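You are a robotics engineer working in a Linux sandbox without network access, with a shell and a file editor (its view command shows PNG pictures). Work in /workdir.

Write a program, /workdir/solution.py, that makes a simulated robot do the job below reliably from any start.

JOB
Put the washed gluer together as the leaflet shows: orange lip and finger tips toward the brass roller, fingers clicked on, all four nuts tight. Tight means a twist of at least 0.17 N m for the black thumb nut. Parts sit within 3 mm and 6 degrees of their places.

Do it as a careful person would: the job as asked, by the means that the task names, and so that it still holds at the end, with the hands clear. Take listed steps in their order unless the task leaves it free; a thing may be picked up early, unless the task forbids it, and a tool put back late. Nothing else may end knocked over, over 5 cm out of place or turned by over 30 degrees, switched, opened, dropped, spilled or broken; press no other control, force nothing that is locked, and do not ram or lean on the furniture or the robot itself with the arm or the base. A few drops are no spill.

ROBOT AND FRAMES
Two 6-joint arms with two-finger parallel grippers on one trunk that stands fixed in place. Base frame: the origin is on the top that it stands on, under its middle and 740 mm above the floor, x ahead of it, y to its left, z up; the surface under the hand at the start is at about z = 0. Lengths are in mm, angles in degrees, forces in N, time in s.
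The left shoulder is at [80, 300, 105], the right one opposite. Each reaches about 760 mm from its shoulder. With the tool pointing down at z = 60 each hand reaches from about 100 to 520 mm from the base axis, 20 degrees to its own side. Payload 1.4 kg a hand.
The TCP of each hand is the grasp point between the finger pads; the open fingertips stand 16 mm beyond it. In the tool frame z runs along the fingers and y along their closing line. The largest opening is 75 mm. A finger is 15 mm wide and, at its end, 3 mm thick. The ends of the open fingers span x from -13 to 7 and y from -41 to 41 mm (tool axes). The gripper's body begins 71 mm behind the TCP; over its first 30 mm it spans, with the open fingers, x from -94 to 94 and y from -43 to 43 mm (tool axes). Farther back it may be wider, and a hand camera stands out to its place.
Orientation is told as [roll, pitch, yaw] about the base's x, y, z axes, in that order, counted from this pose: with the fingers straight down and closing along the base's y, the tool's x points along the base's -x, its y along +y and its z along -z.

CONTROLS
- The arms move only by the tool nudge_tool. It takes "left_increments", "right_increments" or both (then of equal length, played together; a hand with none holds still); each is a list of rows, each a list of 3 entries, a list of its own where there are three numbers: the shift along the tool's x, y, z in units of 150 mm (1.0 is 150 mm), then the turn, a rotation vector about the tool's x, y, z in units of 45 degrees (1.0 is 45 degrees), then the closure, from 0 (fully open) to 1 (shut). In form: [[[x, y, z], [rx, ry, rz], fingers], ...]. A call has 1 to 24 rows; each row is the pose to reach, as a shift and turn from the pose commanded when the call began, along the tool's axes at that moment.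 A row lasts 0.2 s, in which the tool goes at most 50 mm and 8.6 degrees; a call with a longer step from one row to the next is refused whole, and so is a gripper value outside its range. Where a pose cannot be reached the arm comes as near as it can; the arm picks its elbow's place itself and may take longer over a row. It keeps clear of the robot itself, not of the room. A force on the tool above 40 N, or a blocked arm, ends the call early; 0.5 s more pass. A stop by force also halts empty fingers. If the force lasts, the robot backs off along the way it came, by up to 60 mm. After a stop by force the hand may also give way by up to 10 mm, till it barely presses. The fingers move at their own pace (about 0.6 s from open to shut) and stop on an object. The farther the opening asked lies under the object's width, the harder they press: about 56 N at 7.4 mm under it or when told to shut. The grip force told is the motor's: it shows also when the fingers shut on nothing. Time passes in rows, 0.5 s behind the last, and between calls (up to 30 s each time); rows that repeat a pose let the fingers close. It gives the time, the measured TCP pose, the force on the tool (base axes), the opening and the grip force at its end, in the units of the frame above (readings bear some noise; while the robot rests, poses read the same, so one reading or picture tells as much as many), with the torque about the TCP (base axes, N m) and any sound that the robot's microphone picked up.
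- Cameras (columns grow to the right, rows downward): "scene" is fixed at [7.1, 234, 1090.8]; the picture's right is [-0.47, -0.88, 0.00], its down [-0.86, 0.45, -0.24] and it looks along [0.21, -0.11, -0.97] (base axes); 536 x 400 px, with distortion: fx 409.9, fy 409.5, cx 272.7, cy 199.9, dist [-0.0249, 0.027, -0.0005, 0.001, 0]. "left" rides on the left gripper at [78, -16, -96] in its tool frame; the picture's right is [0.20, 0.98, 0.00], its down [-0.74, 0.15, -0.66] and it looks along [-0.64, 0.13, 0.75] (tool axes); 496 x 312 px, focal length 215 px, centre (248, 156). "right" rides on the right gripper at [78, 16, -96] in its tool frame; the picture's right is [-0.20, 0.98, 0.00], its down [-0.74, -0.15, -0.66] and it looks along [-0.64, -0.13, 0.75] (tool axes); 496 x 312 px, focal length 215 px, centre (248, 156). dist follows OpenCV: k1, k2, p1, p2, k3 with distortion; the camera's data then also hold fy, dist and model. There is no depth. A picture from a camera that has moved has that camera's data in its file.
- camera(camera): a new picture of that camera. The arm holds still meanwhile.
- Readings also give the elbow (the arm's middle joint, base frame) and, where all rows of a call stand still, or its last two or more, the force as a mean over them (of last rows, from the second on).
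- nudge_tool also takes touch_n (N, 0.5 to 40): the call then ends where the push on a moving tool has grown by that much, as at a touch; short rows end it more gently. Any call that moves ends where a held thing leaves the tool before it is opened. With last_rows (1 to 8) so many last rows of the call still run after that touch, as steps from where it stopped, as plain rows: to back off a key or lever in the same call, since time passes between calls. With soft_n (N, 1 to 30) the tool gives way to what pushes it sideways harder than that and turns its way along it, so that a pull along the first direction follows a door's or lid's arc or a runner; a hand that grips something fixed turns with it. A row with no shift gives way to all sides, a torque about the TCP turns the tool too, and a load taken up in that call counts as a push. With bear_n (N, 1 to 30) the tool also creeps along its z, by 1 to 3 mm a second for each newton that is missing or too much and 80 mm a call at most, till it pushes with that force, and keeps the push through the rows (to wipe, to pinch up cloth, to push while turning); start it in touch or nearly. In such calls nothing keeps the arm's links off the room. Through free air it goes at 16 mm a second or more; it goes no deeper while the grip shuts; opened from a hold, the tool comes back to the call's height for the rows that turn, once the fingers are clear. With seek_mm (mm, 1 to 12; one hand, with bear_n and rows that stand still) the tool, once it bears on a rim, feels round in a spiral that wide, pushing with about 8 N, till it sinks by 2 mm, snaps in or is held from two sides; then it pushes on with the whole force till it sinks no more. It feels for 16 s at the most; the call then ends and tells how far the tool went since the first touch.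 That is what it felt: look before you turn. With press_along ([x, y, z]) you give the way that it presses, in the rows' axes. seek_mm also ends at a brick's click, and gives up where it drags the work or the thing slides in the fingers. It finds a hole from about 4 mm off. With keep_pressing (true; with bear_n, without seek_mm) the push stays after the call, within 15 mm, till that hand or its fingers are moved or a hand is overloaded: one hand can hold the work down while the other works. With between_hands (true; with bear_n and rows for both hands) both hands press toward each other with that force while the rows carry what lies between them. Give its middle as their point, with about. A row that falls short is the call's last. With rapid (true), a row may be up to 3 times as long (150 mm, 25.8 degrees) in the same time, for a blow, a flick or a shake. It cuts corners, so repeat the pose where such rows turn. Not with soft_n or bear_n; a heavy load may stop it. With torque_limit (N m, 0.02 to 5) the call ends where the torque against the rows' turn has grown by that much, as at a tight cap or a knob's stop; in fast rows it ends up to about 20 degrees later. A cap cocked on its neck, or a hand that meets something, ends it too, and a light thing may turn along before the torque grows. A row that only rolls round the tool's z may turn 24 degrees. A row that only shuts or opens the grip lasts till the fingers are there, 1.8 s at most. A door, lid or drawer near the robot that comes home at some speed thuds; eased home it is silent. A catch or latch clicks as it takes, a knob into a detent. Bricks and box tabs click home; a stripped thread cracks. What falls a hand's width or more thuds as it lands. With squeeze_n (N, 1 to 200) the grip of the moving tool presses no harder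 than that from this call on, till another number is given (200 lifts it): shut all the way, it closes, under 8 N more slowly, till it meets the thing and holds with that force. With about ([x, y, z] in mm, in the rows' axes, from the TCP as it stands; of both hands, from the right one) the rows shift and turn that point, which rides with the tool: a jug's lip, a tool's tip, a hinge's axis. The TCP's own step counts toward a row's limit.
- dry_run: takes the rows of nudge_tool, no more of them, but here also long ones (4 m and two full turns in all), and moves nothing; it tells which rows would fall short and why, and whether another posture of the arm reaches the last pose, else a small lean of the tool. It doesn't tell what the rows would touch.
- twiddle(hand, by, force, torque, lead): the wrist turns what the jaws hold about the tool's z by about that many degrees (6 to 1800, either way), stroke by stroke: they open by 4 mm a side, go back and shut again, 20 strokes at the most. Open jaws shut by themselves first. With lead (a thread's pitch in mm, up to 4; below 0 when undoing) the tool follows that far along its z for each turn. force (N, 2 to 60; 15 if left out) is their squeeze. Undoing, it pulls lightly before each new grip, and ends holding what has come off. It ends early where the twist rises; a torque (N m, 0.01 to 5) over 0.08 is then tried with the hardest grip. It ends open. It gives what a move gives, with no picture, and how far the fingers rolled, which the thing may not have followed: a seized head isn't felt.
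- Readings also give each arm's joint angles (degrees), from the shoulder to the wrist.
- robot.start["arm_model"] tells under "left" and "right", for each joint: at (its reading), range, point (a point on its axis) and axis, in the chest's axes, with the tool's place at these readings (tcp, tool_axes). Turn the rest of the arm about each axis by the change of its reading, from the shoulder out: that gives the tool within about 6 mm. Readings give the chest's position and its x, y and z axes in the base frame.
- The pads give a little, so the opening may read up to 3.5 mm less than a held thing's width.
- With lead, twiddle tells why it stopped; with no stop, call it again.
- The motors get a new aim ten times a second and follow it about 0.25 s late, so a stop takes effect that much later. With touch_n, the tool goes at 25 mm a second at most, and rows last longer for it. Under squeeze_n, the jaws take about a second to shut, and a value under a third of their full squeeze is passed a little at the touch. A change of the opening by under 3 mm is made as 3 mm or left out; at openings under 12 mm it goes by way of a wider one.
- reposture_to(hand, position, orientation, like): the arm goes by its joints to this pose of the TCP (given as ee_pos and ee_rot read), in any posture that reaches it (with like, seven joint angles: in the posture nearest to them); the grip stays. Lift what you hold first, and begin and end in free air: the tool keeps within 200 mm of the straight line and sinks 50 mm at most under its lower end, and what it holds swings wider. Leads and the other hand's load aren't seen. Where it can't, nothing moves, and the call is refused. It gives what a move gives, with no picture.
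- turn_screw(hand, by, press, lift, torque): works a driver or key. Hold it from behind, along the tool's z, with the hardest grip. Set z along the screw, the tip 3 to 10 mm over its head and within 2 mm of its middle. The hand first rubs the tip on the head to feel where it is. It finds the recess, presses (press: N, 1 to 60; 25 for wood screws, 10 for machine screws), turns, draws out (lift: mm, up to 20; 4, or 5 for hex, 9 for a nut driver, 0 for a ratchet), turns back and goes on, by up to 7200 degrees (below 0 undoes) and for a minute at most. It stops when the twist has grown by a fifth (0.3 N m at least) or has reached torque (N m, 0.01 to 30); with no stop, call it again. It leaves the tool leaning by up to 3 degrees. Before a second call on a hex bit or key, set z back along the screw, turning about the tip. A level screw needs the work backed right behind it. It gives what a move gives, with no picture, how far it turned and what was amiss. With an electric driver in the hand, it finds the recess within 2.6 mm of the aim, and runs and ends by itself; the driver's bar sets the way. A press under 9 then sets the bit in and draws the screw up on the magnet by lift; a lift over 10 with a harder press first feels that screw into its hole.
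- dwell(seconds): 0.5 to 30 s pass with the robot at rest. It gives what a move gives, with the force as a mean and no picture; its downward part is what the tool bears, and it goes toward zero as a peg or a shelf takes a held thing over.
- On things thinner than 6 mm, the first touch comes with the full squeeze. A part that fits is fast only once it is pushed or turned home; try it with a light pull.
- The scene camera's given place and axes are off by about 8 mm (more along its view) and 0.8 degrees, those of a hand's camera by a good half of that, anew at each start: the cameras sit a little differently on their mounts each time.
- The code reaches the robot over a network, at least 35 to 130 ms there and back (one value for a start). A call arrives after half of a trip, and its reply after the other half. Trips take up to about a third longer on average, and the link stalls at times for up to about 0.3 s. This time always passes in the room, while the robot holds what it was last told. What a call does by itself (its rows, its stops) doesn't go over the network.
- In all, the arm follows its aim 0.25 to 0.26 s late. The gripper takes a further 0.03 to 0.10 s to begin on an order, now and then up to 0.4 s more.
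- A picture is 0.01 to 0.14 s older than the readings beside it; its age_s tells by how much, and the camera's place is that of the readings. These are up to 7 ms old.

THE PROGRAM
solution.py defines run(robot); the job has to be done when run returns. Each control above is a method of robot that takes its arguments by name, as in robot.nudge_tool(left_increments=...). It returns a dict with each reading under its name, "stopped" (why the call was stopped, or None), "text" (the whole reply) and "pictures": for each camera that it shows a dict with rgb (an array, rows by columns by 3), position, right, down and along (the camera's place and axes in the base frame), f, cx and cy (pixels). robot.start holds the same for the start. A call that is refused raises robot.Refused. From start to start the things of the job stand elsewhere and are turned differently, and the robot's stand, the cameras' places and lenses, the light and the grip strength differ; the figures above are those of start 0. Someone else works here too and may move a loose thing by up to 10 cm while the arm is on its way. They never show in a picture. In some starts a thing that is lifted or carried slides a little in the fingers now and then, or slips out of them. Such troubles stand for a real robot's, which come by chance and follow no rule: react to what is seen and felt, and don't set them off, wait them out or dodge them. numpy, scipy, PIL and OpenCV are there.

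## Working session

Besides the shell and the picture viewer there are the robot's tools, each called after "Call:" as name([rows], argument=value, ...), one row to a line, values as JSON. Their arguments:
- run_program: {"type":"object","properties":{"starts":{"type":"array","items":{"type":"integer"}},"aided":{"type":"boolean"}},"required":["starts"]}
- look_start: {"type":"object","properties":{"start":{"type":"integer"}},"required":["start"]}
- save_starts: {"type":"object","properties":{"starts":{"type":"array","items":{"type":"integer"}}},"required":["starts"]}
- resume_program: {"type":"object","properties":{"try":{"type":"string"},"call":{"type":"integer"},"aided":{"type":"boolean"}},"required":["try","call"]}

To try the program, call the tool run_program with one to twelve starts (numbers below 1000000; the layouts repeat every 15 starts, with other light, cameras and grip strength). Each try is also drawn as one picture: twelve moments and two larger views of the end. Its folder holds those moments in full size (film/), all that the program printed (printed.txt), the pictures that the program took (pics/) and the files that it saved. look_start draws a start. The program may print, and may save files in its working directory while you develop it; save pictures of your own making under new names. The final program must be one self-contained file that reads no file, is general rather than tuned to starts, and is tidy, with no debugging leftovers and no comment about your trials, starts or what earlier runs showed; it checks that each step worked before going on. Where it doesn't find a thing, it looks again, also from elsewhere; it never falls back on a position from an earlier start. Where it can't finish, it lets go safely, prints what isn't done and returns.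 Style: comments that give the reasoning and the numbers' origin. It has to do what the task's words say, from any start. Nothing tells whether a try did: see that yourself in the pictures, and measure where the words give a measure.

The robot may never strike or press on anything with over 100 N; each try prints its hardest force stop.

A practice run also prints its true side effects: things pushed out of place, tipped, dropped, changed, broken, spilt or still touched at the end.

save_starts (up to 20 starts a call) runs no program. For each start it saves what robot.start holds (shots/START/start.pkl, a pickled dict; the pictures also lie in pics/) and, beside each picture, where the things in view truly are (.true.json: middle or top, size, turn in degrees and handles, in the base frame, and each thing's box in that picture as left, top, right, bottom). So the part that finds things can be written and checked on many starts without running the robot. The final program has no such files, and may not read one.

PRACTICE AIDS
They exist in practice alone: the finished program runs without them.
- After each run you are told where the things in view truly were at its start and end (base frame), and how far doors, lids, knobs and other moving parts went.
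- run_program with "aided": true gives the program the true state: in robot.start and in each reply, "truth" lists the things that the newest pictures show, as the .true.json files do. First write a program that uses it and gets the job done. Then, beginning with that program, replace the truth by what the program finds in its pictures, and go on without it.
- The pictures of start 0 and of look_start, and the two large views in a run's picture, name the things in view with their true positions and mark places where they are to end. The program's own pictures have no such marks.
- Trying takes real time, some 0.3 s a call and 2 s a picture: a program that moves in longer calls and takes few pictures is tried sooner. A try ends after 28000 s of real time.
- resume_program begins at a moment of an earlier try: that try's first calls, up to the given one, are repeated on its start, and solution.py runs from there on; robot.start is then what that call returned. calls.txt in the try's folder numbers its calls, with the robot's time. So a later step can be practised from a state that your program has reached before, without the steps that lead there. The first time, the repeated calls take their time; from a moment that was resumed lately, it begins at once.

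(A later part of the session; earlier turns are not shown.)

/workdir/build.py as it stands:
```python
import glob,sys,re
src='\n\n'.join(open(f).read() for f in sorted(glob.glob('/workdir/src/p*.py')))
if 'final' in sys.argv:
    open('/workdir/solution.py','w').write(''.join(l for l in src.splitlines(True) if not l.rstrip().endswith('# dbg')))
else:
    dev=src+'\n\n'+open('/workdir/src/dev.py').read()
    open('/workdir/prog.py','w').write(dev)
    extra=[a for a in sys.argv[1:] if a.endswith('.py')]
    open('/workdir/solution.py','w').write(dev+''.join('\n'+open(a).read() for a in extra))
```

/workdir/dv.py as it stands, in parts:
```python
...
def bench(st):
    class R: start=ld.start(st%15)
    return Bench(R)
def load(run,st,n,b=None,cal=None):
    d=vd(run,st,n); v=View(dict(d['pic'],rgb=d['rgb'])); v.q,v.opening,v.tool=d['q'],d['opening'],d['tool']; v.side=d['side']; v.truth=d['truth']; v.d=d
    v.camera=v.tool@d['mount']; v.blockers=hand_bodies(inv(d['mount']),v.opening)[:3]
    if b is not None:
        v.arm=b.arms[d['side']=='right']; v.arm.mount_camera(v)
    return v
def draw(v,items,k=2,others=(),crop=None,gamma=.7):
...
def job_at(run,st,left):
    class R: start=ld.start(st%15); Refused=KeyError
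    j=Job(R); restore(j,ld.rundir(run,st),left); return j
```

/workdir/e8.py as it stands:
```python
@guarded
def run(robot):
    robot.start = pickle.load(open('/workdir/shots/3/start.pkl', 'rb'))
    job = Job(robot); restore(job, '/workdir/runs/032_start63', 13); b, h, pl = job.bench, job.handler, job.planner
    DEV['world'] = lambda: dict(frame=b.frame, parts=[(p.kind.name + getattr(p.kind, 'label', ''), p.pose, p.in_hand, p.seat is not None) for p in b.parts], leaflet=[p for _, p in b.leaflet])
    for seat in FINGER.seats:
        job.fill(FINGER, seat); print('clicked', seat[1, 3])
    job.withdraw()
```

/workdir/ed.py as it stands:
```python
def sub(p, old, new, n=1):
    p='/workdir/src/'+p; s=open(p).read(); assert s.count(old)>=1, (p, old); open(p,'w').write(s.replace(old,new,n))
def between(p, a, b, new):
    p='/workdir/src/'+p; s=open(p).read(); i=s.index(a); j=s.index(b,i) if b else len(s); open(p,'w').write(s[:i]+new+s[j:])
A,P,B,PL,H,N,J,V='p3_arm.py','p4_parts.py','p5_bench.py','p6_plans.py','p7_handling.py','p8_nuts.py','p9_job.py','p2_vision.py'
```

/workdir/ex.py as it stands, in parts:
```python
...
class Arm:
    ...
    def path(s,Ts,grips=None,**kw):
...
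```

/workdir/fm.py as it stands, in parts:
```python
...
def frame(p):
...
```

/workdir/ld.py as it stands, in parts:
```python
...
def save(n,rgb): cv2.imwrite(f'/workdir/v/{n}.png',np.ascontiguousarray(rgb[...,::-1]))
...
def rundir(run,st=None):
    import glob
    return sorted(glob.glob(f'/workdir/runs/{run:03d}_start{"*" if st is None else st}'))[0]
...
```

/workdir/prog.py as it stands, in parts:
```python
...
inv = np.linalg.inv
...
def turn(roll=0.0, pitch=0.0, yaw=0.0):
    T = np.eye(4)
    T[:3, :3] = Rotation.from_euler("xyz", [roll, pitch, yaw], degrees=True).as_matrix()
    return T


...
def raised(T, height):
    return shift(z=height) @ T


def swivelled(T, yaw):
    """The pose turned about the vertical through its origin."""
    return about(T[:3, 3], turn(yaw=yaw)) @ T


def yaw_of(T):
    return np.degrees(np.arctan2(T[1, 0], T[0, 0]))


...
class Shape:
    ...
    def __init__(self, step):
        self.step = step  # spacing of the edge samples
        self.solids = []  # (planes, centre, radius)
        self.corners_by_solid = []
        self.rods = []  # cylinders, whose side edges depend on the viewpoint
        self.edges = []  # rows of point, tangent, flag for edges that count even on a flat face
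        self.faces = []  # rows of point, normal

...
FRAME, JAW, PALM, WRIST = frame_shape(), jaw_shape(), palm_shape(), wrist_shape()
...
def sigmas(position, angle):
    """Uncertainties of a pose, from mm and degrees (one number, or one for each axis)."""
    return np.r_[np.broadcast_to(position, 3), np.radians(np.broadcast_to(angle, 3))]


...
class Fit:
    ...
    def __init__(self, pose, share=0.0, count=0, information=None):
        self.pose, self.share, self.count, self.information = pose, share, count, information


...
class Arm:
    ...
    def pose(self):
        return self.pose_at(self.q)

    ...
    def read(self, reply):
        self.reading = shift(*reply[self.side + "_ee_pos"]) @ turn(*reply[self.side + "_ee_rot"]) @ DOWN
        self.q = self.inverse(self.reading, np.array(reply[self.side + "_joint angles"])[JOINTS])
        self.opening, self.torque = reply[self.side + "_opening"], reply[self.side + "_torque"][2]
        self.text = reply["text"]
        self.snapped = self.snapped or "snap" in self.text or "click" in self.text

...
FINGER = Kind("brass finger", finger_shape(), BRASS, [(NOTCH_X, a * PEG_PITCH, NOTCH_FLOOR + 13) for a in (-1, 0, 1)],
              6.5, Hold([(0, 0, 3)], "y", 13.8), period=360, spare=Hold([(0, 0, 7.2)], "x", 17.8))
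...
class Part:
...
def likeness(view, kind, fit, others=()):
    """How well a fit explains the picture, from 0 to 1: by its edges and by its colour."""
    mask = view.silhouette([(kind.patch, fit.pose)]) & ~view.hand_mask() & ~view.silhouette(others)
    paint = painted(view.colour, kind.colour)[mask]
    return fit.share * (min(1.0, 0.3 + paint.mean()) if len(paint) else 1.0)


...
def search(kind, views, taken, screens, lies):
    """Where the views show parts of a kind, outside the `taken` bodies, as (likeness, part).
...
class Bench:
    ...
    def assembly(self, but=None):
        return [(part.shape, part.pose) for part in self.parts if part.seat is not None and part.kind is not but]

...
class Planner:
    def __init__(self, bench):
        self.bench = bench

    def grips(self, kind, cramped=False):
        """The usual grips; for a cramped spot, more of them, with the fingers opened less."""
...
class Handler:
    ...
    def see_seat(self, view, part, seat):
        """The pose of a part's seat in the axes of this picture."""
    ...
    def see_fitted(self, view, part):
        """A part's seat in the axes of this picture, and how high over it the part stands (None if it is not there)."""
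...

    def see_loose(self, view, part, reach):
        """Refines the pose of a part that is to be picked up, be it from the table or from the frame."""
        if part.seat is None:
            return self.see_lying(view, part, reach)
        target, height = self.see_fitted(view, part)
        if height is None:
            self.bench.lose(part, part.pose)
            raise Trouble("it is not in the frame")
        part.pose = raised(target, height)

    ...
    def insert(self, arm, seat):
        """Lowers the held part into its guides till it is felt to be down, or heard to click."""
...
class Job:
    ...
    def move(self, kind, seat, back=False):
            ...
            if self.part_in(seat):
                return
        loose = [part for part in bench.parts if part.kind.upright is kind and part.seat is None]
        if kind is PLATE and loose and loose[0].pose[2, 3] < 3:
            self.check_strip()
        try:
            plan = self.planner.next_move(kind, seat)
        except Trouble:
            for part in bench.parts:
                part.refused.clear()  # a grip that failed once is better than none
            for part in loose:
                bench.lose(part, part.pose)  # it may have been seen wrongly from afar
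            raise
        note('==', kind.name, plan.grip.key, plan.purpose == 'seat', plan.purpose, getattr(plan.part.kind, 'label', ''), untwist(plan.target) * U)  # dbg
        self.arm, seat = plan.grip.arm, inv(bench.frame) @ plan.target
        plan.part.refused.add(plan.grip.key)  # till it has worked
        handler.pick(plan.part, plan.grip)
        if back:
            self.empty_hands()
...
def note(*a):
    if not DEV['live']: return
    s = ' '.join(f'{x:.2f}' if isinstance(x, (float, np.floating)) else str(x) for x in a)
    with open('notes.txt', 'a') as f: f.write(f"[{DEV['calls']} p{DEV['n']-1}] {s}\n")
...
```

```bash
cd /workdir && ls runs | tail -12; ls runs/033_start63; head -80 runs/033_start63/notes.txt; cat src/p2*.py
```

```text
030_start89
030_start91
031_start100
031_start93
031_start94
031_start95
031_start96
031_start97
031_start98
031_start99
032_start63
033_start63
calls.txt
film
film.png
notes.txt
pics
printed.txt
replies.txt
solution.py
views
[327 p79] == brass finger ('right', (0, 0, 3), 0, 14) True seat  [392.    13.19  56.8    0.     0.    -0.68]
[334 p80]   lying 0.91 0.91 183 [ 3.06 -2.02 -0.17 -0.01 -0.09 -0.32]
[335 p80]    go 0 [-0.55  0.41  0.76] -0.07 [-0.01 -0.01  0.02 -0.04  0.01  0.  ]
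[336 p81]   lying 0.70 0.70 181 [-1.14 -0.9   0.18  0.04 -0.02 -0.05]
[337 p81]   at grasp [-0.67 -0.01  0.84]
[338 p81]   closed 13.10 [-0.55  0.08  0.26] 55.00
[339 p81]    go 0 [-0.84 -0.36 -0.48] 0.02 [-0.01 -0.02  0.02 -0.05 -0.01 -0.  ]
[339 p81]   lifted 0.02 13.00
[340 p82]   held  80/88 [ 0.46 -0.11  0.02 -0.03  0.53 -0.08]
[344 p83]   held  88/88 [ 0.23 -0.12  0.02 -0.03  1.43 -0.06]
[344 p83]   frame 0.91 230 [ 0.54  1.23 -1.24 -0.06 -0.   -0.05]
[347 p83]    go 0 [-0.33 -0.01  0.62] -0.01 [-0.01 -0.02  0.02 -0.07 -0.   -0.01]
[348 p84]   held  84/82 [ 0.23 -0.24  0.03 -0.13  1.27 -0.04]
[348 p84]   frame 0.88 222 [-0.82  0.44 -1.3  -0.03  0.09  0.1 ]
[348 p84]   pegs 0.83 252 [-0.06 -0.44  0.05 -0.04 -1.    0.02]
[348 p84]   line up [-0.05 -0.15 -0.94  0.09  0.78  0.1 ]
[349 p84]    go 0 [-0.47  0.41 -1.34] 0.07 [-0.02 -0.02  0.03 -0.06  0.01 -0.01]
[350 p85]   held  91/87 [ 0.22 -0.22  0.02 -0.15  1.6  -0.19]
[350 p85]   frame 0.88 225 [-1.45  0.54 -1.19  0.02 -0.03  0.07]
[350 p85]   pegs 0.82 231 [-0.08 -0.3  -0.02 -0.08 -1.   -0.03]
[350 p85]   line up [-1.14  0.13 -2.92 -0.09  1.53  0.28]
[351 p85]    go 0 [-0.08 -0.79 -0.63] 0.12 [-0.01 -0.02  0.02 -0.07  0.    0.  ]
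[352 p86]   held  88/85 [ 0.27 -0.16  0.04 -0.06  1.7  -0.08]
[352 p86]   frame 0.85 228 [-1.54  0.58 -1.5   0.01 -0.    0.11]
[352 p86]   pegs 0.79 237 [-0.15 -0.37  0.07 -0.04 -1.11 -0.01]
[352 p86]   line up [ 0.02 -0.68 -1.12 -0.18  0.29 -0.07]
[355 p86]    go 2 [0.23 0.37 0.97] 0.02 [-0.03 -0.04  0.09 -0.12  0.   -0.04]
[359 p86]   sink -0.7,-0.6,5.2 -0.6,-0.6,4.6 -0.8,-0.6,4.6 -1.1,-0.4,4.1
[362 p86]   feel -2.0,0.5,5.1 1.3,-1.4,4.5 -0.0,1.2,0.4
[362 p86]   sink
[369 p86]   push 25.00 False
[378 p86]   released [1.44 0.37 1.48]
[381 p87]   frame 0.85 222 [-0.17  1.22 -1.22 -0.15  0.16  0.  ]
[381 p87]   pegs 0.82 233 [-0.12 -0.34  0.1  -0.05 -1.   -0.06]
[386 p87]    go 4 [ 0.41 -0.92 -0.82] 0.05 [-0.01  0.02 -0.   -0.05 -0.   -0.01]
[396 p87]   push 31.00 False
[408 p88]   frame 0.91 212 [-0.19  0.59 -1.   -0.11  0.01  0.01]
[408 p88]   pegs 0.82 236 [-0.04 -0.22  0.3  -0.03 -1.34 -0.02]
[413 p88]    go 4 [-0.05 -0.54  0.25] -0.09 [-0.1  -0.01  0.18 -0.26 -0.06 -0.14]
[423 p88]   push 31.00 False
[434 p89]   frame 0.89 210 [-0.48  0.25 -1.06 -0.03 -0.05  0.07]
[434 p89]   pegs 0.74 234 [ 0.02 -0.16  0.31  0.1  -1.12 -0.1 ]
[434 p89]   fitted 0.46 183 0.38
[437 p90]   frame 0.83 471 [-1.16  0.93 -0.8   0.08 -0.11  0.02]
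[437 p90]   pegs 0.71 214 [-0.23 -0.4   0.06  0.02 -0.54  0.06]
[437 p90]   fitted 0.50 179 -0.17
[440 p91]   frame 0.82 529 [-0.69 -0.21 -0.61  0.22 -0.16  0.09]
[440 p91]   pegs 0.91 124 [ 0.12 -0.56 -0.09  0.1   0.1   0.12]
[440 p91]   fitted 0.79 175 -0.07
[441 p92]   frame 0.81 554 [-0.7  -0.19 -0.64  0.23 -0.14  0.1 ]
[441 p92]   pegs 0.91 124 [ 0.09 -0.56 -0.1   0.1   0.08  0.14]
[441 p92]   fitted 0.82 175 -0.05
[441 p92] TROUBLE it does not sit in its place
[441 p92] == brass finger ('left', (0, 0, 3), 0, 14) True seat  [392.    13.19  56.8    0.     0.    -0.68]
[448 p93]   frame 0.89 238 [ 0.7  -1.68 -1.65  0.11 -0.2   0.02]
[448 p93]   pegs 0.86 233 [-0.08 -0.23 -0.03 -0.04 -0.52 -0.05]
[448 p93]   fitted 0.54 164 0.04
[448 p93] TROUBLE it is not in the frame
[451 p94]   frame 0.86 692 [-0.03 -1.23 -0.18  0.25 -0.15  0.22]
[452 p95]   frame 0.83 692 [-0.01 -1.26 -0.19  0.23 -0.14  0.23]
[452 p95]   pegs 0.84 209 [-0.47 -0.22 -0.28  0.06 -0.33 -0.06]
[452 p95]   fitted 0.69 59 0.83
[452 p95] == brass finger ('left', (0, 0, 3), 0, 14) True seat  [392.    13.19  56.8    0.     0.    -0.68]
[456 p96]   frame 0.87 220 [-0.23 -0.43 -1.48  0.12 -0.15 -0.13]
[456 p96]   pegs 0.84 231 [ 0.06 -0.09 -0.18 -0.03 -0.47 -0.06]
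[456 p96]   fitted 0.46 181 0.12
[456 p96] TROUBLE it is not in the frame
[457 p97]   frame 0.90 220 [-0.26 -0.44 -1.44  0.11 -0.18 -0.14]
[457 p97]   pegs 0.85 231 [ 0.04 -0.05 -0.15 -0.03 -0.52 -0.06]
[457 p97]   fitted 0.51 181 0.21
[460 p98]   frame 0.91 255 [-0.12  0.39 -1.44  0.06 -0.13 -0.04]
[460 p98]   pegs 0.92 231 [-0.03  0.08  0.45  0.01 -0.93  0.02]
[460 p98]   fitted 0.63 180 0.78
[460 p98] == brass finger ('left', (0, 0, 3), 0, 14) True seat  [392.    13.19  56.8    0.     0.    -0.68]
[464 p99]   frame 0.90 240 [ 0.01 -1.35 -1.55  0.01 -0.23 -0.08]
[464 p99]   pegs 0.87 230 [-0.   -0.15 -0.07 -0.05 -0.54 -0.05]
[464 p99]   fitted 0.58 173 14.83
[465 p99]    go 0 [-0.47  0.53 -0.07] -0.00 [ 0.01  0.02 -0.03  0.01  0.02 -0.01]
[466 p100]   frame 0.91 235 [-0.43 -0.15 -1.6   0.06 -0.17 -0.13]
[466 p100]   pegs 0.83 233 [-0.02 -0.16 -0.1  -0.05 -0.5  -0.07]
# ---------------------------------------------------------------------------------------------
# Fitting shapes to pictures
# ---------------------------------------------------------------------------------------------

NEAR = 120.0  # about the distance from a hand camera to its fingertips
NEUTRAL = 30  # the vote of an edge sample that cannot be seen; one on a clear edge gives 8 times that, a byte's worth


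def sigmas(position, angle):
    """Uncertainties of a pose, from mm and degrees (one number, or one for each axis)."""
    return np.r_[np.broadcast_to(position, 3), np.radians(np.broadcast_to(angle, 3))]


def grid(reach, step, axes=np.eye(3)[:2]):
    """Offsets within a disc or ball along the given axes."""
    line = np.arange(-(reach // step), reach // step + 1) * step
    points = np.stack(np.meshgrid(*[line] * len(axes)), -1).reshape(-1, len(axes))
    return points[norm(points, axis=1) <= reach] @ axes


def direction_bins(normals):
    return np.round(np.arctan2(normals[:, 1], normals[:, 0]) / np.pi * 8).astype(int) % 8


class Fit:
    """A fitted pose, the share of the edge samples that lie on an edge, and their number."""

    def __init__(self, pose, share=0.0, count=0, information=None):
        self.pose, self.share, self.count, self.information = pose, share, count, information


class View:
    """A picture with its camera's pose. Poses given to its methods are in the same axes as that."""

    def __init__(self, picture):
        self.rgb = picture["rgb"]
        self.focal = picture["f"]
        self.centre = np.array([picture["cx"], picture["cy"]]) - 0.5  # pixel middles are whole numbers here
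        self.size = np.array(self.rgb.shape[1::-1])
        self.camera = shift(*picture["position"])
        axes = np.c_[picture["right"], picture["down"], picture["along"]]
        self.camera[:3, :3] = Rotation.from_matrix(axes).as_matrix()
        # The gamma lifts the shadows, where much of the dark blue frame lies.
        self.image = cv2.GaussianBlur(255 * (self.rgb / np.float32(255)) ** np.float32(0.7), (0, 0), 0.5)
        self.blockers = []  # (shape, pose in the camera's axes) of what rides with the camera
        self.oriented = None
        # Light and colour cast vary, so colours are told as log ratios to the table's green.
        logs = np.log(cv2.GaussianBlur(self.rgb.astype(np.float32), (0, 0), 0.8) + 3)
        colour = np.dstack([logs[..., 0] - logs[..., 1], logs[..., 2] - logs[..., 1], logs[..., 1]])
        green = colour[(colour[..., 0] < -0.06) & (colour[..., 1] < -0.04) & (colour[..., 2] > 3.8)]
        table = np.median(green, axis=0) if len(green) else 0
        self.colour = (colour - table).astype(np.float16)  # redder, bluer, brighter

    def pixels(self, points):
        """Where points in the camera's axes show."""
        return points[:, :2] / np.maximum(points[:, 2:], 1) * self.focal + self.centre

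    def on_plane(self, uv, height=0.0):
        """The points at that height that show at these pixels (far away, if they look level or up)."""
        rays = np.c_[(uv - self.centre) / self.focal, np.ones(len(uv))] @ self.camera[:3, :3].T
        eye = self.camera[:3, 3]
        return eye + rays * (height - eye[2]) / np.minimum(rays[:, 2:], -1e-3)

    def unblocked(self, points, others=(), margin=3):
        """Which points (camera's axes) lie in the picture and are not behind the hand or `others`."""
        uv = self.pixels(points)
        free = (points[:, 2] > 20) & (uv > margin).all(1) & (uv < self.size - 1 - margin).all(1)
        to_camera = inv(self.camera)
        for shape, pose, grow in ([(s, p, 0.7) for s, p in self.blockers]
                                  + [(s, to_camera @ p, 0.3) for s, p in others]):
            if free.any():
                back = inv(pose)
                free[free] = ~shape.hides(back[:3, 3], moved(back, points[free]), grow)
        return free

    def visible_edges(self, shape, pose, others=()):
        local = inv(self.camera) @ pose
        rows = shape.outline(inv(local)[:3, 3])
        return rows[self.unblocked(moved(local, rows[:, :3]), others)]

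    def project_edges(self, rows, pose):
        """Edge samples in the camera's axes, their pixels, and the edges' normals in the picture."""
        local = inv(self.camera) @ pose
        points = moved(local, rows[:, :3])
        uv = self.pixels(points)
        along = self.pixels(points + 0.1 * rows[:, 3:] @ local[:3, :3].T) - uv
        return points, uv, np.c_[-along[:, 1], along[:, 0]] / (norm(along, axis=1, keepdims=True) + 1e-9)

    def nearest_edges(self, uv, normals, reach):
        """How far along each normal the likeliest edge lies (pixels), and its strength (0 to 1)."""
        t = np.arange(-reach - 1, reach + 1.01, 0.5)
        across = uv[:, None] + t[:, None] * normals[:, None]
        profile = 0
        for side in (-1, 0, 1):
            at = (across + side * normals[:, None, ::-1] * [-1, 1]).astype(np.float32)
            profile = profile + cv2.remap(self.image, at, None, cv2.INTER_CUBIC, borderMode=cv2.BORDER_REPLICATE) / 3
        slope = norm(profile[:, 2:] - profile[:, :-2], axis=2)
        before, here, after, t = slope[:, :-2], slope[:, 1:-1], slope[:, 2:], t[2:-2]
        peak = (here > before) & (here >= after) & (here > 4)  # the grain gives slopes of up to 4
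        merit = np.where(peak, np.minimum(here, 25) ** 0.7 * np.exp(-0.5 * (t / (0.6 * reach)) ** 2), 0)
        best = np.arange(len(uv)), merit.argmax(1)
        bend = np.minimum(before[best] - 2 * here[best] + after[best], -1e-6)
        offset = t[best[1]] + 0.25 * (before[best] - after[best]) / bend
        return np.where(peak[best], offset, 0), np.where(peak[best], np.minimum(here[best] / 15, 1), 0)

    def equations(self, rows, pose, anchor, reach):
        """Normal equations for a small move of the shape in the anchor's axes, and the share that fits."""
        points, uv, normals = self.project_edges(rows, pose)
        # Close to the camera, half a millimetre makes several pixels; there they count as if seen from farther off.
        depth = np.maximum(points[:, 2:], NEAR)
        offset, strength = self.nearest_edges(uv, normals * depth / points[:, 2:], reach)
        local = inv(self.camera) @ anchor
        rate = self.focal / depth * np.c_[normals, -(normals * points[:, :2]).sum(1) / points[:, 2]]
        rate = rate @ local[:3, :3]
        J = np.c_[rate, np.cross(moved(inv(local), points), rate)]
        # An edge is found to 0.25 px, but neighbouring samples share their errors: each counts as 0.7 px.
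        weight = 2 * strength / (1 + (offset / (0.3 * reach + 0.1)) ** 2) ** 2
        return J.T @ (J * weight[:, None]), J.T @ (weight * offset), np.mean((abs(offset) < 0.8) & (strength > 0))

    def fit(self, shape, pose, sigma, anchor=None, others=(), reaches=(3, 2, 1.5, 1.5), expected=None):
        """Moves the shape's edges onto the picture's, starting from `pose`.

        The shape is thought to lie at `expected`, give or take `sigma` in the anchor's axes.
        """
        expected = pose if expected is None else expected
        anchor = expected if anchor is None else anchor
        prior = np.diag(sigma ** -2.0)
        rows, seen_at = None, None
        for reach in reaches:
            if rows is None or gap(seen_at, pose)[0] > 1.5 or gap(seen_at, pose)[1] > 2:
                rows, seen_at = self.visible_edges(shape, pose, others), pose
            if len(rows) < 8:
                return Fit(pose, information=0 * prior)
            H, g, share = self.equations(rows, pose, anchor, reach)
            strayed = untwist(inv(anchor) @ pose @ inv(expected) @ anchor)
            pose = anchor @ twist(np.linalg.solve(H + prior, g - prior @ strayed)) @ inv(anchor) @ pose
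        return Fit(pose, share, len(rows), H)

    def silhouette(self, bodies, grow=0):
        """A mask of the pixels that the bodies cover, widened by `grow` pixels."""
        mask = np.zeros(self.rgb.shape[:2], np.uint8)
        for shape, pose in bodies:
            local = inv(self.camera) @ pose
            for corners in shape.corners_by_solid:
                points = moved(local, corners)
                points = points[points[:, 2] > 5]
                if len(points) > 2:
                    outline = cv2.convexHull((16 * self.pixels(points)).round().astype(np.int32))
                    cv2.fillConvexPoly(mask, outline, 1, shift=4)
        return cv2.dilate(mask, np.ones((2 * grow + 1,) * 2)) > 0

    def hand_mask(self):
        return self.silhouette([(shape, self.camera @ pose) for shape, pose in self.blockers], 3)

    def edge_maps(self):
        """Edge strength for eight directions; capped, so that no single strong edge rules."""
        if self.oriented is None:
            smooth = cv2.GaussianBlur(self.image, (0, 0), 0.6)
            gx, gy = (cv2.Sobel(smooth, cv2.CV_32F, *d) / 8 for d in ((1, 0), (0, 1)))
            slopes = [norm(gx * np.float32(np.cos(t)) + gy * np.float32(np.sin(t)), axis=2)
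                      for t in np.arange(8) * np.pi / 8]
            maps = [cv2.GaussianBlur(np.clip(slopes[k] - slopes[k - 4], 0, 8), (0, 0), 0.8) for k in range(8)]
            self.oriented = np.round(NEUTRAL * np.array(maps)).astype(np.uint8)
            self.oriented[:, self.hand_mask()] = NEUTRAL
        return self.oriented

    def votes(self, shape, pose, offsets):
        """How well the edges agree, for each of these offsets of the pose."""
        local = inv(self.camera) @ pose
        rows = shape.outline(inv(local)[:3, 3])
        points, _, normals = self.project_edges(rows[::1 + len(rows) // 120], pose)
        points = points + (offsets @ self.camera[:3, :3])[:, None]
        u, v = self.pixels(points.reshape(-1, 3)).round().astype(int).T.reshape((2,) + points.shape[:-1])
        inside = (u >= 0) & (v >= 0) & (u < self.size[0]) & (v < self.size[1])
        return np.where(inside, self.edge_maps()[direction_bins(normals), v * inside, u * inside], NEUTRAL).mean(1)

    def sweep(self, shape, poses, offsets, count):
        """Tries each pose at each offset, and gives those at which the edges agree best."""
        found = []
        for pose in poses:
            votes = self.votes(shape, pose, offsets)
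            found.append((votes.max(), shift(*offsets[votes.argmax()]) @ pose))
        return [pose for _, pose in sorted(found, key=lambda item: -item[0])[:count]]

    def slide(self, shape, poses, reach, count):
        """Shifts each pose across the picture, by up to `reach` pixels, to where the most edges agree."""
        maps = np.pad(np.float32(self.edge_maps()), ((0, 0), (reach, reach), (reach, reach)), constant_values=NEUTRAL)
        found = []
        for pose in poses:
            rows = self.visible_edges(shape, pose)
            if len(rows) < 8:
                continue
            points, uv, normals = self.project_edges(rows[::1 + len(rows) // 400], pose)
            votes = sum(maps[k, y:y + 2 * reach + 1, x:x + 2 * reach + 1]
                        for (x, y), k in zip(uv.round().astype(int), direction_bins(normals))) / len(uv)
            y, x = np.unravel_index(votes.argmax(), votes.shape)
            step = np.array([x - reach, y - reach]) / np.mean(1 / points[:, 2]) / self.focal
            found.append((votes[y, x], shift(*self.camera[:3, :2] @ step) @ pose))
        return [pose for _, pose in sorted(found, key=lambda item: -item[0])[:count]]
```

```bash
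cd /workdir && export OMP_NUM_THREADS=1 OPENBLAS_NUM_THREADS=1 && python3 build.py && ls runs/033_start63/views | head -5 && cat ld.py && cat > t66.py <<'E'
from dv import *
T=[]
for n in (89,91,93,96):
    v=load(33,63,n); w=v.d['world']; f=w['frame']@FINGER.seats[0]
    T.append(draw(v,[(FINGER.shape,f)],k=6,crop=(f[:3,3],100,80)))
save('a',tiles(T,2))
E
python3 t66.py; sed -n '/^def finger_shape/,/^def /p' src/p1_shapes.py
```

```text
080.pkl
081.pkl
082.pkl
083.pkl
084.pkl
import pickle, json, numpy as np, cv2
def start(i): return pickle.load(open(f'/workdir/shots/{i}/start.pkl','rb'))
def truth(i):
    T={}
    out=[]
    for c in ('scene','left','right'):
        for t in json.load(open(f'/workdir/shots/{i}/pics/000_{c}.true.json'))['things']:
            k=(t['name'],tuple(t['centre']))
            if k not in T: T[k]=1; out.append(t)
    return out
def save(n,rgb): cv2.imwrite(f'/workdir/v/{n}.png',np.ascontiguousarray(rgb[...,::-1]))
def log(run):
    import glob
    return pickle.load(open(glob.glob(f'/workdir/runs/{run:03d}_*/log.pkl')[0],'rb'))
def up(im,k,rot=True):
    im=cv2.resize(im,None,fx=k,fy=k,interpolation=cv2.INTER_CUBIC)
    return np.ascontiguousarray(im[::-1,::-1]) if rot else im
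def grid(ims,n):
    ims=list(ims); h=max(i.shape[0] for i in ims); w=max(i.shape[1] for i in ims)
    ims=[np.pad(i,((0,h-i.shape[0]),(0,w-i.shape[1]),(0,0))) for i in ims]
    while len(ims)%n: ims.append(ims[0]*0)
    return np.vstack([np.hstack(ims[k:k+n]) for k in range(0,len(ims),n)])
def gam(im,g=0.7): return (255*(im/255.)**g).astype('uint8')
def logs(run,st): return pickle.load(open(f'/workdir/runs/{run:03d}_start{st}/log.pkl','rb'))
def rundir(run,st=None):
    import glob
    return sorted(glob.glob(f'/workdir/runs/{run:03d}_start{"*" if st is None else st}'))[0]
def vd(run,st,n):
    d=pickle.load(open(f'{rundir(run,st)}/views/{n:03d}.pkl','rb')); d['rgb']=cv2.imdecode(d['png'],1); return d
def nviews(run,st):
    import os
    return len(os.listdir(rundir(run,st)+'/views'))
def small(im,k): return np.ascontiguousarray(cv2.resize(im,None,fx=k,fy=k,interpolation=cv2.INTER_AREA)[::-1,::-1])
def finger_shape():
    s = Shape(1.2)
    s.box((-8.9, 8.9), (-6.9, 6.9), (0, 13.7))
    s.prism([(-8.9, 0.5), (-8.9, 6.4), (-34, 3.2), (-34, 1.5)], (-3, 3))
    for z in (0, 13.7):
        s.ring((0, 0, z), 3.15)
    return s.done(lambda x, y, z: (x > -9) | (z > 2.5))


def bar_shape(with_lip):
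```

View /workdir/v/a.png

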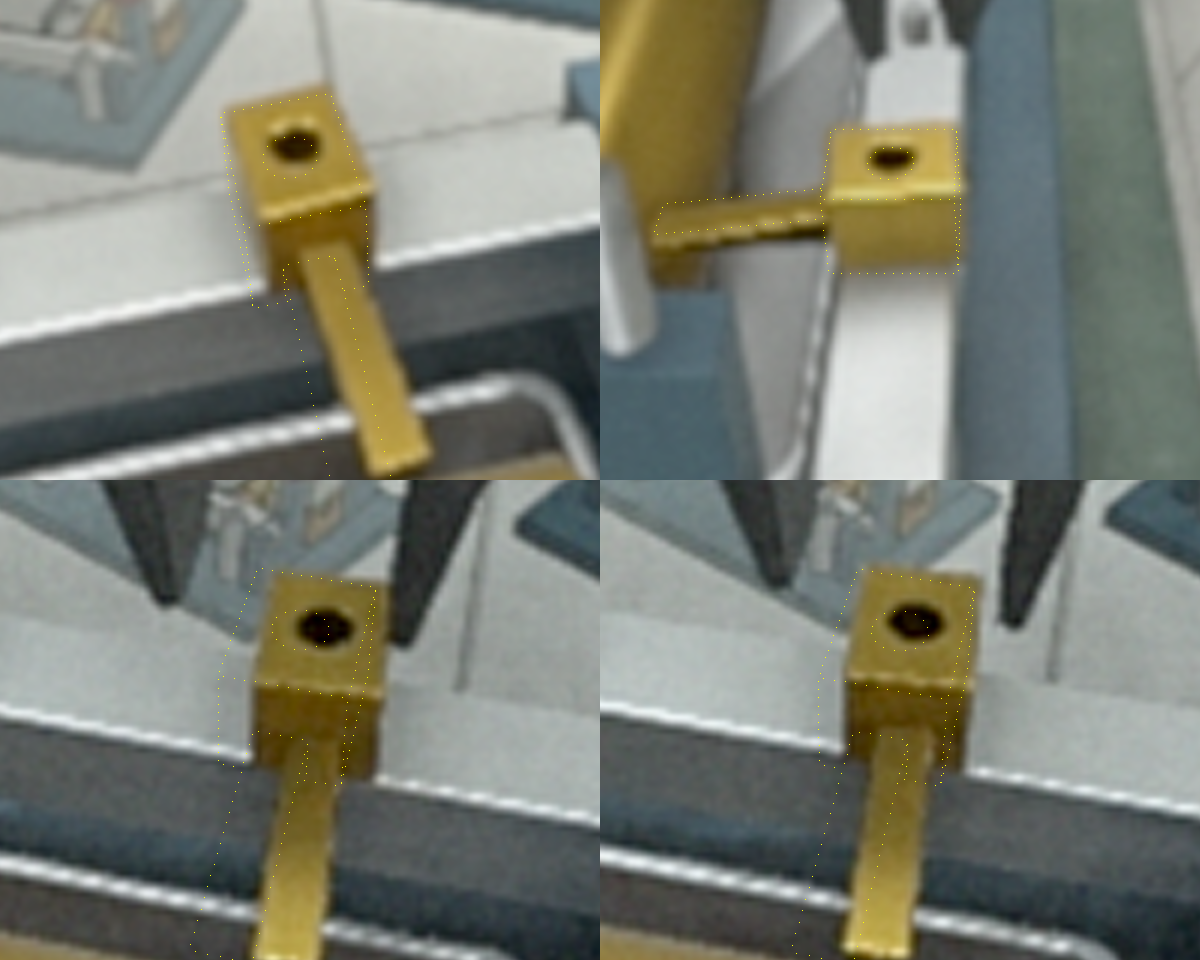

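```bash
cd /workdir && export OMP_NUM_THREADS=1 OPENBLAS_NUM_THREADS=1 && grep -n "refused\|see_fitted" src/*.py && cat src/p8*.py && cat src/p0*.py | sed -n 1,107p
```

```text
src/p4_parts.py:156:        self.refused = set()  # grips that have led to trouble
src/p6_plans.py:75:                      for part in parts for grip in self.grips(part.kind, cramped) if grip.key not in part.refused]
src/p6_plans.py:195:                    ways.append((len(yaws) - abs(lean) / 7 - 6 * (grip.key in nut.refused), grip, yaws))
src/p7_handling.py:110:    def see_fitted(self, view, part):
src/p7_handling.py:124:        target, height = self.see_fitted(view, part)
src/p7_handling.py:135:            height = None if view is None else self.see_fitted(view, part)[1]
src/p7_handling.py:370:        self.see_fitted(arm.picture(), part) if kind is FINGER else None  # dbg
src/p8_nuts.py:38:        target, height = self.handler.see_fitted(arm.picture(), self.nut)
src/p9_job.py:59:                part.refused.clear()  # a grip that failed once is better than none
src/p9_job.py:65:        plan.part.refused.add(plan.grip.key)  # till it has worked
src/p9_job.py:75:        plan.part.refused.clear()
src/p9_job.py:125:                    part.refused.add(grip.key)  # another try gets another grip
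# ---------------------------------------------------------------------------------------------
# Tightening a thumb nut
# ---------------------------------------------------------------------------------------------

PITCH = 1.0
# Twists (N m) beyond the arm's own friction, whose reading scatters by 0.05. The job asks for 0.17.
SNUG, TIGHT = 0.15, 0.3


class NutTurner:
    """Turns a nut clockwise on its stud, stroke by stroke. The hand may lean, so the whole arm takes part."""

    def __init__(self, handler, nut, grip, yaws):
        self.handler, self.bench, self.nut, self.grip, self.arm = handler, handler.bench, nut, grip, grip.arm
        self.first, self.last, self.yaw = yaws[0], yaws[-1], yaws[0]
        self.centre, self.height = (self.bench.frame @ nut.seat)[:3, 3], NUT.proud
        self.idle = 0.0  # what the arm reads as twist with empty fingers

    def tool(self, yaw, height):
        return shift(*self.centre) @ shift(z=height) @ turn(yaw=yaw) @ self.grip.tool

    def swing(self, yaw, push=0.0):
        """Swings the hand about the stud, and gives the twist that it then meets."""
        path = [self.arm.goal]
        for each in np.linspace(self.yaw, yaw, int(abs(yaw - self.yaw) / 7.5) + 2)[1:]:
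            path.append(self.arm.needs(self.tool(each, self.height), path[-1]))
        self.arm.follow(path[1:], push)
        self.yaw = yaw
        return self.arm.torque - self.idle

    def take_up(self):
        """Brings the open fingers round the nut."""
        arm = self.arm
        self.bench.make_room(arm)
        self.bench.travel(arm, arm.needs(self.tool(self.first, NUT_HOVER)))
        arm.set_grip(self.grip.width + STROKE_GAP)
        arm.go(self.tool(self.first, NUT_HOVER))
        target, height = self.handler.see_fitted(arm.picture(), self.nut)
        self.centre = target[:3, 3]
        if height is None:
            if self.handler.height_seen(arm, self.nut, 25) > 25:
                self.bench.lose(self.nut, self.nut.pose)
            raise Trouble("it is not seen on its stud")
        self.height = np.clip(height, 0, NUT.proud)
        arm.go(self.tool(self.first, self.height))
        self.idle = np.median([self.swing(yaw) for yaw in np.linspace(self.first, self.last, 6)[1:]])
        note('  idle', self.idle, self.first - self.last)  # dbg

    def stroke(self, squeeze, step, enough):
        """Turns the nut in steps till `enough` says so of the twists met, and lets go. Gives these twists."""
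        arm, twists = self.arm, []
        self.swing(self.first)
        lag = arm.lag  # dbg
        if norm(arm.lag) > 1.5:  # while the fingers hold the nut, the commanded pose creeps by a millimetre or so
            arm.correct_aim()
        note('  back', lag, arm.lag, arm.q - arm.goal)  # dbg
        arm.set_grip(0, squeeze)
        if abs(arm.opening - self.grip.width) > 4:
            raise Trouble("the fingers did not get hold of it")
        while self.yaw > self.last and not enough(np.array(twists)):
            yaw = max(self.last, self.yaw - step)
            self.height = max(0.0, self.height - PITCH * (self.yaw - yaw) / 360)
            twists.append(self.swing(yaw, push=1.5))  # the push makes the thread start
        note('  stroke', squeeze, '%.1f' % self.height, *['%.0f' % (100 * t) for t in twists])  # dbg
        arm.follow([arm.q])  # unwinds the arm, which would spring round when the fingers open
        arm.set_grip(self.grip.width + STROKE_GAP)
        return np.array(twists)

    def tighten(self):
        def snug(twists):
            return (twists > SNUG).any()

        def tight(twists):
            return (twists > TIGHT).sum() > 1

        self.take_up()
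        self.arm.aim_known = False
        # The thread may take a turn to start, and the height is seen to within 2 mm.
        for _ in range(int((self.height + 4) / PITCH * 360 / (self.first - self.last)) + 2):
            # A squeeze of 40 N slips at about 0.4 N m, so it cannot overdo it. But pads that slip far work their way
            # off the nut, so the steps get short near the end.
            if snug(self.stroke(40, 60 if self.height > 1.5 else 20, snug)):
                if tight(self.stroke(200, 4, lambda twists: tight(twists) or len(twists) > 8 and not snug(twists))):
                    self.arm.rise(NUT_HOVER)
                    if self.handler.height_seen(self.arm, self.nut, 2.5) > 2.5:
                        raise Trouble("it binds before it is down")
                    self.nut.tight, self.nut.pose = True, self.bench.frame @ self.nut.seat
                    return
        raise Trouble("it does not come tight")
"""Assembles the wrap gluer in the order of its leaflet.

The arms' readings are off by millimetres and degrees, while the fits leave about half a millimetre.
So every part, the frame and the robot's own fingers are described as solids, and their edges are
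fitted to the hand cameras' pictures. A held part is steered by where it is seen against the frame.

Lengths are in mm, forces in N; angles are in degrees unless they are rotation vectors (radians).
Poses are 4 x 4 matrices.
"""
from collections import namedtuple
from contextlib import suppress
from copy import copy

import cv2
import numpy as np
from scipy.optimize import least_squares
from scipy.spatial import ConvexHull
from scipy.spatial.transform import Rotation

inv = np.linalg.inv
norm = np.linalg.norm


class Trouble(Exception):
    """A step did not work out; the caller looks again and retries, or gives up."""


# ---------------------------------------------------------------------------------------------
# Poses
# ---------------------------------------------------------------------------------------------

def twist(x):
    """The pose with shift x[:3] and rotation vector x[3:]."""
    T = np.eye(4)
    T[:3, :3] = cv2.Rodrigues(np.array(x[3:], float))[0]
    T[:3, 3] = x[:3]
    return T


def untwist(T):
    return np.concatenate([T[:3, 3], cv2.Rodrigues(T[:3, :3].copy())[0][:, 0]])


def skew(v):
    return np.array([[0, -v[2], v[1]], [v[2], 0, -v[0]], [-v[1], v[0], 0]])


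def adjoint(T):
    """Takes a small motion (shift, rotation vector) from the pose's own axes into the outer ones."""
    R = T[:3, :3]
    return np.block([[R, skew(T[:3, 3]) @ R], [np.zeros((3, 3)), R]])


def shift(x=0.0, y=0.0, z=0.0):
    return twist([x, y, z, 0, 0, 0])


def turn(roll=0.0, pitch=0.0, yaw=0.0):
    T = np.eye(4)
    T[:3, :3] = Rotation.from_euler("xyz", [roll, pitch, yaw], degrees=True).as_matrix()
    return T


def moved(T, points):
    return np.asarray(points) @ T[:3, :3].T + T[:3, 3]


def about(point, T):
    """The motion T with its turn taken about `point`."""
    return shift(*point) @ T @ shift(*-np.asarray(point))


def raised(T, height):
    return shift(z=height) @ T


def swivelled(T, yaw):
    """The pose turned about the vertical through its origin."""
    return about(T[:3, 3], turn(yaw=yaw)) @ T


def yaw_of(T):
    return np.degrees(np.arctan2(T[1, 0], T[0, 0]))


def tilt_of(T):
    return np.degrees(np.arccos(np.clip(T[2, 2], -1, 1)))


def gap(A, B):
    """Distance and angle between two poses."""
    x = untwist(inv(A) @ B)
    return norm(x[:3]), np.degrees(norm(x[3:]))


def blend(A, B, share):
    x = untwist(inv(A) @ B)
    return A @ twist(x * share)


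DOWN = turn(pitch=180)  # the tool's axes with the fingers straight down
HALF_TURN = turn(yaw=180)


def tool_pose(position, yaw=0.0, lean=0.0):
    """Fingers down, leaning away from the camera by `lean`; the camera looks toward `yaw`."""
    return shift(*position) @ turn(pitch=-lean, yaw=yaw) @ DOWN
```

```bash
cd /workdir && export OMP_NUM_THREADS=1 OPENBLAS_NUM_THREADS=1 && cat > /tmp/ed1.py <<'E'
import sys; sys.path.insert(0,'/workdir')
from ed import *
between(H, '    def see_fitted', '    def see_loose', '''    def see_fitted(self, view, part):
        """A part's seat in the axes of this picture, and how high over it the part stands (None if it is not there).

        Till it clicks, a finger can swivel on its peg; its seat is then given as swivelled.
        """
        target = self.see_seat(view, part, part.seat)
        others = [(FRAME, target @ inv(part.seat))] + self.bench.assembly(but=part.kind)
        swivel, top = (30, 13) if part.kind is FINGER else (0, 25)
        sigma = sigmas((0.5, 0.5, 2), (0.7, 0.7, 3 if swivel else 0.7))
        fits = [view.fit(part.shape, raised(target, z) @ turn(yaw=yaw), sigma, others=others)
                for z in range(0, top, 3) for yaw in range(-swivel, swivel + 1, 5)]
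        fit = max(fits, key=lambda each: each.share - 0.005 * abs(each.pose[2, 3] - target[2, 3]))
        note('  fitted', fit.share, fit.count, fit.pose[2, 3] - target[2, 3], yaw_of(inv(target) @ fit.pose))  # dbg
        if swivel:
            target = target @ turn(yaw=yaw_of(inv(target) @ fit.pose))
        return target, fit.pose[2, 3] - target[2, 3] if fit.share > 0.55 else None

''')
sub(P, "        self.refused = set()  # grips that have led to trouble\n", "")
sub(PL, """    def __init__(self, bench):
        self.bench = bench
""", """    def __init__(self, bench):
        self.bench = bench
        self.refused = set()  # grips that have led to trouble since the last move that worked
""")
sub(PL, "grip.key not in part.refused", "grip.key not in self.refused")
sub(PL, "grip.key in nut.refused", "grip.key in self.refused")
sub(J, """            for part in bench.parts:
                part.refused.clear()  # a grip that failed once is better than none
""", """            self.planner.refused.clear()  # a grip that failed once is better than none
""")
sub(J, "plan.part.refused.add(plan.grip.key)", "self.planner.refused.add(plan.grip.key)")
sub(J, "plan.part.refused.clear()", "self.planner.refused.clear()")
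sub(J, "part.refused.add(grip.key)", "self.planner.refused.add(grip.key)")
E
python3 /tmp/ed1.py && python3 build.py && cat > t67.py <<'E'
from dv import *
import prog
prog.note=lambda *a: print(*[f'{x:.2f}' if isinstance(x,(float,np.floating)) else x for x in a]) if 'fitted' in a[0] else None
job=job_at(32,63,13); b=job.bench
p=Part(FINGER,b.frame@FINGER.seats[0]); p.seat=FINGER.seats[0]
for n in (89,90,91,92,93,95,96,97,98,99,100):
    v=load(33,63,n); t=time.time(); job.handler.see_fitted(v,p); print(n,time.time()-t)
E
python3 t67.py; grep -c "push" runs/03[0]_*/notes.txt; grep -h "push 3[0-9]\|push 2[0-9].00 False" runs/0[23]*/notes.txt | wc -l; for f in runs/0[23]*/notes.txt; do c=$(grep -c "push .* False" $f); [ $c -gt 0 ] && echo $f $c; done
```

```text
  fitted 0.73 181 0.04 6.99
89 0.36751365661621094
  fitted 0.79 180 -0.49 5.12
90 0.4151318073272705
  fitted 0.92 159 -0.09 5.24
91 0.4723672866821289
  fitted 0.96 160 -0.07 5.23
92 0.4898557662963867
  fitted 0.83 149 -0.27 6.52
93 0.3708529472351074
  fitted 0.89 73 1.15 7.04
95 0.4427645206451416
  fitted 0.86 162 -0.29 6.53
96 0.3938901424407959
  fitted 0.89 162 -0.27 6.36
97 0.366959810256958
  fitted 0.84 180 0.52 7.53
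98 0.36990809440612793
  fitted 0.83 154 -0.30 6.71
99 0.38990092277526855
  fitted 0.97 172 -0.36 6.23
100 0.36626148223876953
runs/030_start63/notes.txt:3
runs/030_start64/notes.txt:4
runs/030_start65/notes.txt:3
runs/030_start85/notes.txt:5
runs/030_start89/notes.txt:3
runs/030_start91/notes.txt:4
103
runs/021_start34/notes.txt 10
runs/021_start35/notes.txt 1
runs/023_start41/notes.txt 1
runs/024_start42/notes.txt 30
runs/024_start49/notes.txt 24
runs/026_start51/notes.txt 1
runs/026_start53/notes.txt 12
runs/026_start57/notes.txt 1
runs/028_start84/notes.txt 1
runs/030_start64/notes.txt 1
runs/030_start85/notes.txt 2
runs/030_start91/notes.txt 1
runs/032_start63/notes.txt 15
runs/033_start63/notes.txt 3
```

```bash
cd /workdir && export OMP_NUM_THREADS=1 OPENBLAS_NUM_THREADS=1 && cat > t68.py <<'E'
from dv import *
import prog,re,glob,os
out=[]
prog.note=lambda *a: out.append(a[1:]) if 'fitted' in a[0] else None
job=job_at(32,63,13); b=job.bench
for k in (1,2):
  p=Part(FINGER,b.frame@FINGER.seats[k]); p.seat=FINGER.seats[k]
  for n in (89,90,91,93,95,98,100):
    v=load(33,63,n); job.handler.see_fitted(v,p); print('empty',k,n,np.round(out[-1],2))
for run,st in ((30,64),(30,85),(30,91),(30,63),(30,65),(30,89)):
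    L=open(ld.rundir(run,st)+'/notes.txt').read().split('\n')
    inf=False; k=-1; pushes=[]
    for l in L:
        if '== brass finger' in l and 'seat' in l: inf=True; y=float(re.findall(r'-?[\d.]+',l.split('seat')[1])[1]); pushes=[]
        elif '==' in l: inf=False
        if inf and ' push ' in l: pushes.append(l.split('push')[1])
        if inf and ' fitted ' in l:
            n=int(re.search(r' p(\d+)\]',l).group(1)); v=load(run,st,n); job=job_at(run,st,13); b=job.bench
            k=int(np.argmin([abs((b.frame@s)[1,3]-y) for s in FINGER.seats])); p=Part(FINGER,b.frame@FINGER.seats[k]); p.seat=FINGER.seats[k]
            job.handler.see_fitted(v,p); print(run,st,k,n,pushes,np.round(out[-1],2))
E
python3 t68.py
```

```text
empty 1 89 [  0.28 182.     2.79   5.47]
empty 1 90 [  0.41 177.     9.43   0.82]
empty 1 91 [ 0.55 60.    5.09 24.24]
empty 1 93 [  0.41 180.     0.25   9.01]
empty 1 95 [  0.63 135.     1.02  -1.23]
empty 1 98 [  0.51 181.     0.    10.55]
empty 1 100 [  0.4  179.     3.14  -0.22]
empty 2 89 [  0.34 180.     8.51   9.88]
empty 2 90 [  0.36 177.    -0.38  10.02]
empty 2 91 [ 0.85 20.   12.55  0.18]
empty 2 93 [  0.48 177.     5.94  -0.32]
empty 2 95 [  0.57 168.    -0.64  25.53]
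empty 2 98 [  0.52 174.    -0.13   9.34]
empty 2 100 [  0.45 179.    -0.13  21.06]
30 64 0 83 [' 13.00 True'] [  0.75 179.     0.62   0.05]
30 64 1 95 [' 16.00 True'] [  0.8  183.     0.    -0.46]
30 64 2 109 [' 25.00 False', ' 22.00 True'] [  0.9  178.     0.15  -0.06]
30 85 0 103 [' 25.00 False', ' 25.00 False', ' 19.00 True'] [  0.79 183.     0.18  -0.82]
30 85 1 115 [' 13.00 True'] [  0.94 173.     0.15  -0.32]
30 85 2 126 [' 22.00 True'] [  0.92 169.     0.48   0.03]
30 91 0 95 [' 16.00 True'] [  0.83 172.    -0.07  -0.74]
30 91 1 106 [' 22.00 True'] [  0.9  183.    -0.8   -0.45]
30 91 2 118 [' 25.00 False', ' 10.00 True'] [  0.88 182.     0.38  -0.19]
30 63 0 83 [' 19.00 True'] [  0.78 183.     0.22   0.32]
30 63 1 100 [' 19.00 True'] [  0.89 181.     0.08  -0.1 ]
30 63 2 112 [' 22.00 True'] [  0.87 182.    -0.    -0.2 ]
30 65 0 93 [' 22.00 True'] [  0.88 173.     0.31   0.54]
30 65 1 104 [' 22.00 True'] [  0.99 165.     0.53  -0.29]
30 65 2 115 [' 19.00 True'] [  0.96 165.     0.44  -0.22]
30 89 0 150 [' 25.00 True'] [  0.93 183.     0.55  -0.34]
30 89 1 157 [' 13.00 True'] [  0.93 183.     0.71  -0.16]
30 89 2 168 [' 19.00 True'] [  0.85 181.     0.02  -0.56]
```

```bash
cd /workdir && export OMP_NUM_THREADS=1 OPENBLAS_NUM_THREADS=1 && cat > /tmp/ed1.py <<'E'
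import sys; sys.path.insert(0,'/workdir')
from ed import *
sub(H, '''        note('  fitted', fit.share, fit.count, fit.pose[2, 3] - target[2, 3], yaw_of(inv(target) @ fit.pose))  # dbg
        if swivel:
            target = target @ turn(yaw=yaw_of(inv(target) @ fit.pose))
''', '''        note('  fitted', fit.share, fit.count, fit.pose[2, 3] - target[2, 3], yaw_of(inv(target) @ fit.pose), likeness(view, part.kind, fit, others))  # dbg
        if swivel:  # with so many poses to choose from, a bare peg's edges may fit as well, but not its colour
            fit.share = likeness(view, part.kind, fit, others) * (fit.count > 30)
            target = target @ turn(yaw=yaw_of(inv(target) @ fit.pose))
''')
E
python3 /tmp/ed1.py && python3 build.py && python3 t68.py && python3 t67.py | grep fitted
```

```text
empty 1 89 [  0.28 182.     2.79   5.47   0.08]
empty 1 90 [  0.41 177.     9.43   0.82   0.12]
empty 1 91 [ 0.55 60.    5.09 24.24  0.55]
empty 1 93 [  0.41 180.     0.25   9.01   0.12]
empty 1 95 [  0.63 135.     1.02  -1.23   0.19]
empty 1 98 [  0.51 181.     0.    10.55   0.15]
empty 1 100 [  0.4  179.     3.14  -0.22   0.12]
empty 2 89 [  0.34 180.     8.51   9.88   0.1 ]
empty 2 90 [  0.36 177.    -0.38  10.02   0.11]
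empty 2 91 [ 0.85 20.   12.55  0.18  0.85]
empty 2 93 [  0.48 177.     5.94  -0.32   0.14]
empty 2 95 [  0.57 168.    -0.64  25.53   0.17]
empty 2 98 [  0.52 174.    -0.13   9.34   0.16]
empty 2 100 [  0.45 179.    -0.13  21.06   0.14]
30 64 0 83 [' 13.00 True'] [  0.75 179.     0.62   0.05   0.75]
30 64 1 95 [' 16.00 True'] [  0.8  183.     0.    -0.46   0.8 ]
30 64 2 109 [' 25.00 False', ' 22.00 True'] [  0.9  178.     0.15  -0.06   0.9 ]
30 85 0 103 [' 25.00 False', ' 25.00 False', ' 19.00 True'] [  0.79 183.     0.18  -0.82   0.79]
30 85 1 115 [' 13.00 True'] [  0.94 173.     0.15  -0.32   0.94]
30 85 2 126 [' 22.00 True'] [  0.92 169.     0.48   0.03   0.92]
30 91 0 95 [' 16.00 True'] [  0.83 172.    -0.07  -0.74   0.83]
30 91 1 106 [' 22.00 True'] [  0.9  183.    -0.8   -0.45   0.9 ]
30 91 2 118 [' 25.00 False', ' 10.00 True'] [  0.88 182.     0.38  -0.19   0.88]
30 63 0 83 [' 19.00 True'] [  0.78 183.     0.22   0.32   0.78]
30 63 1 100 [' 19.00 True'] [  0.89 181.     0.08  -0.1    0.89]
30 63 2 112 [' 22.00 True'] [  0.87 182.    -0.    -0.2    0.87]
30 65 0 93 [' 22.00 True'] [  0.88 173.     0.31   0.54   0.88]
30 65 1 104 [' 22.00 True'] [  0.99 165.     0.53  -0.29   0.99]
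30 65 2 115 [' 19.00 True'] [  0.96 165.     0.44  -0.22   0.96]
30 89 0 150 [' 25.00 True'] [  0.93 183.     0.55  -0.34   0.93]
30 89 1 157 [' 13.00 True'] [  0.93 183.     0.71  -0.16   0.93]
30 89 2 168 [' 19.00 True'] [  0.85 181.     0.02  -0.56   0.85]
  fitted 0.73 181 0.04 6.99 0.73
  fitted 0.79 180 -0.49 5.12 0.79
  fitted 0.92 159 -0.09 5.24 0.92
  fitted 0.96 160 -0.07 5.23 0.96
  fitted 0.83 149 -0.27 6.52 0.83
  fitted 0.89 73 1.15 7.04 0.76
  fitted 0.86 162 -0.29 6.53 0.86
  fitted 0.89 162 -0.27 6.36 0.89
  fitted 0.84 180 0.52 7.53 0.84
  fitted 0.83 154 -0.30 6.71 0.83
  fitted 0.97 172 -0.36 6.23 0.97
```

```bash
cd /workdir && sed -i 's/(fit.count > 30)/(fit.count > 60)/' src/p7_handling.py && python3 build.py e8.py
```

```text
(no output)
```

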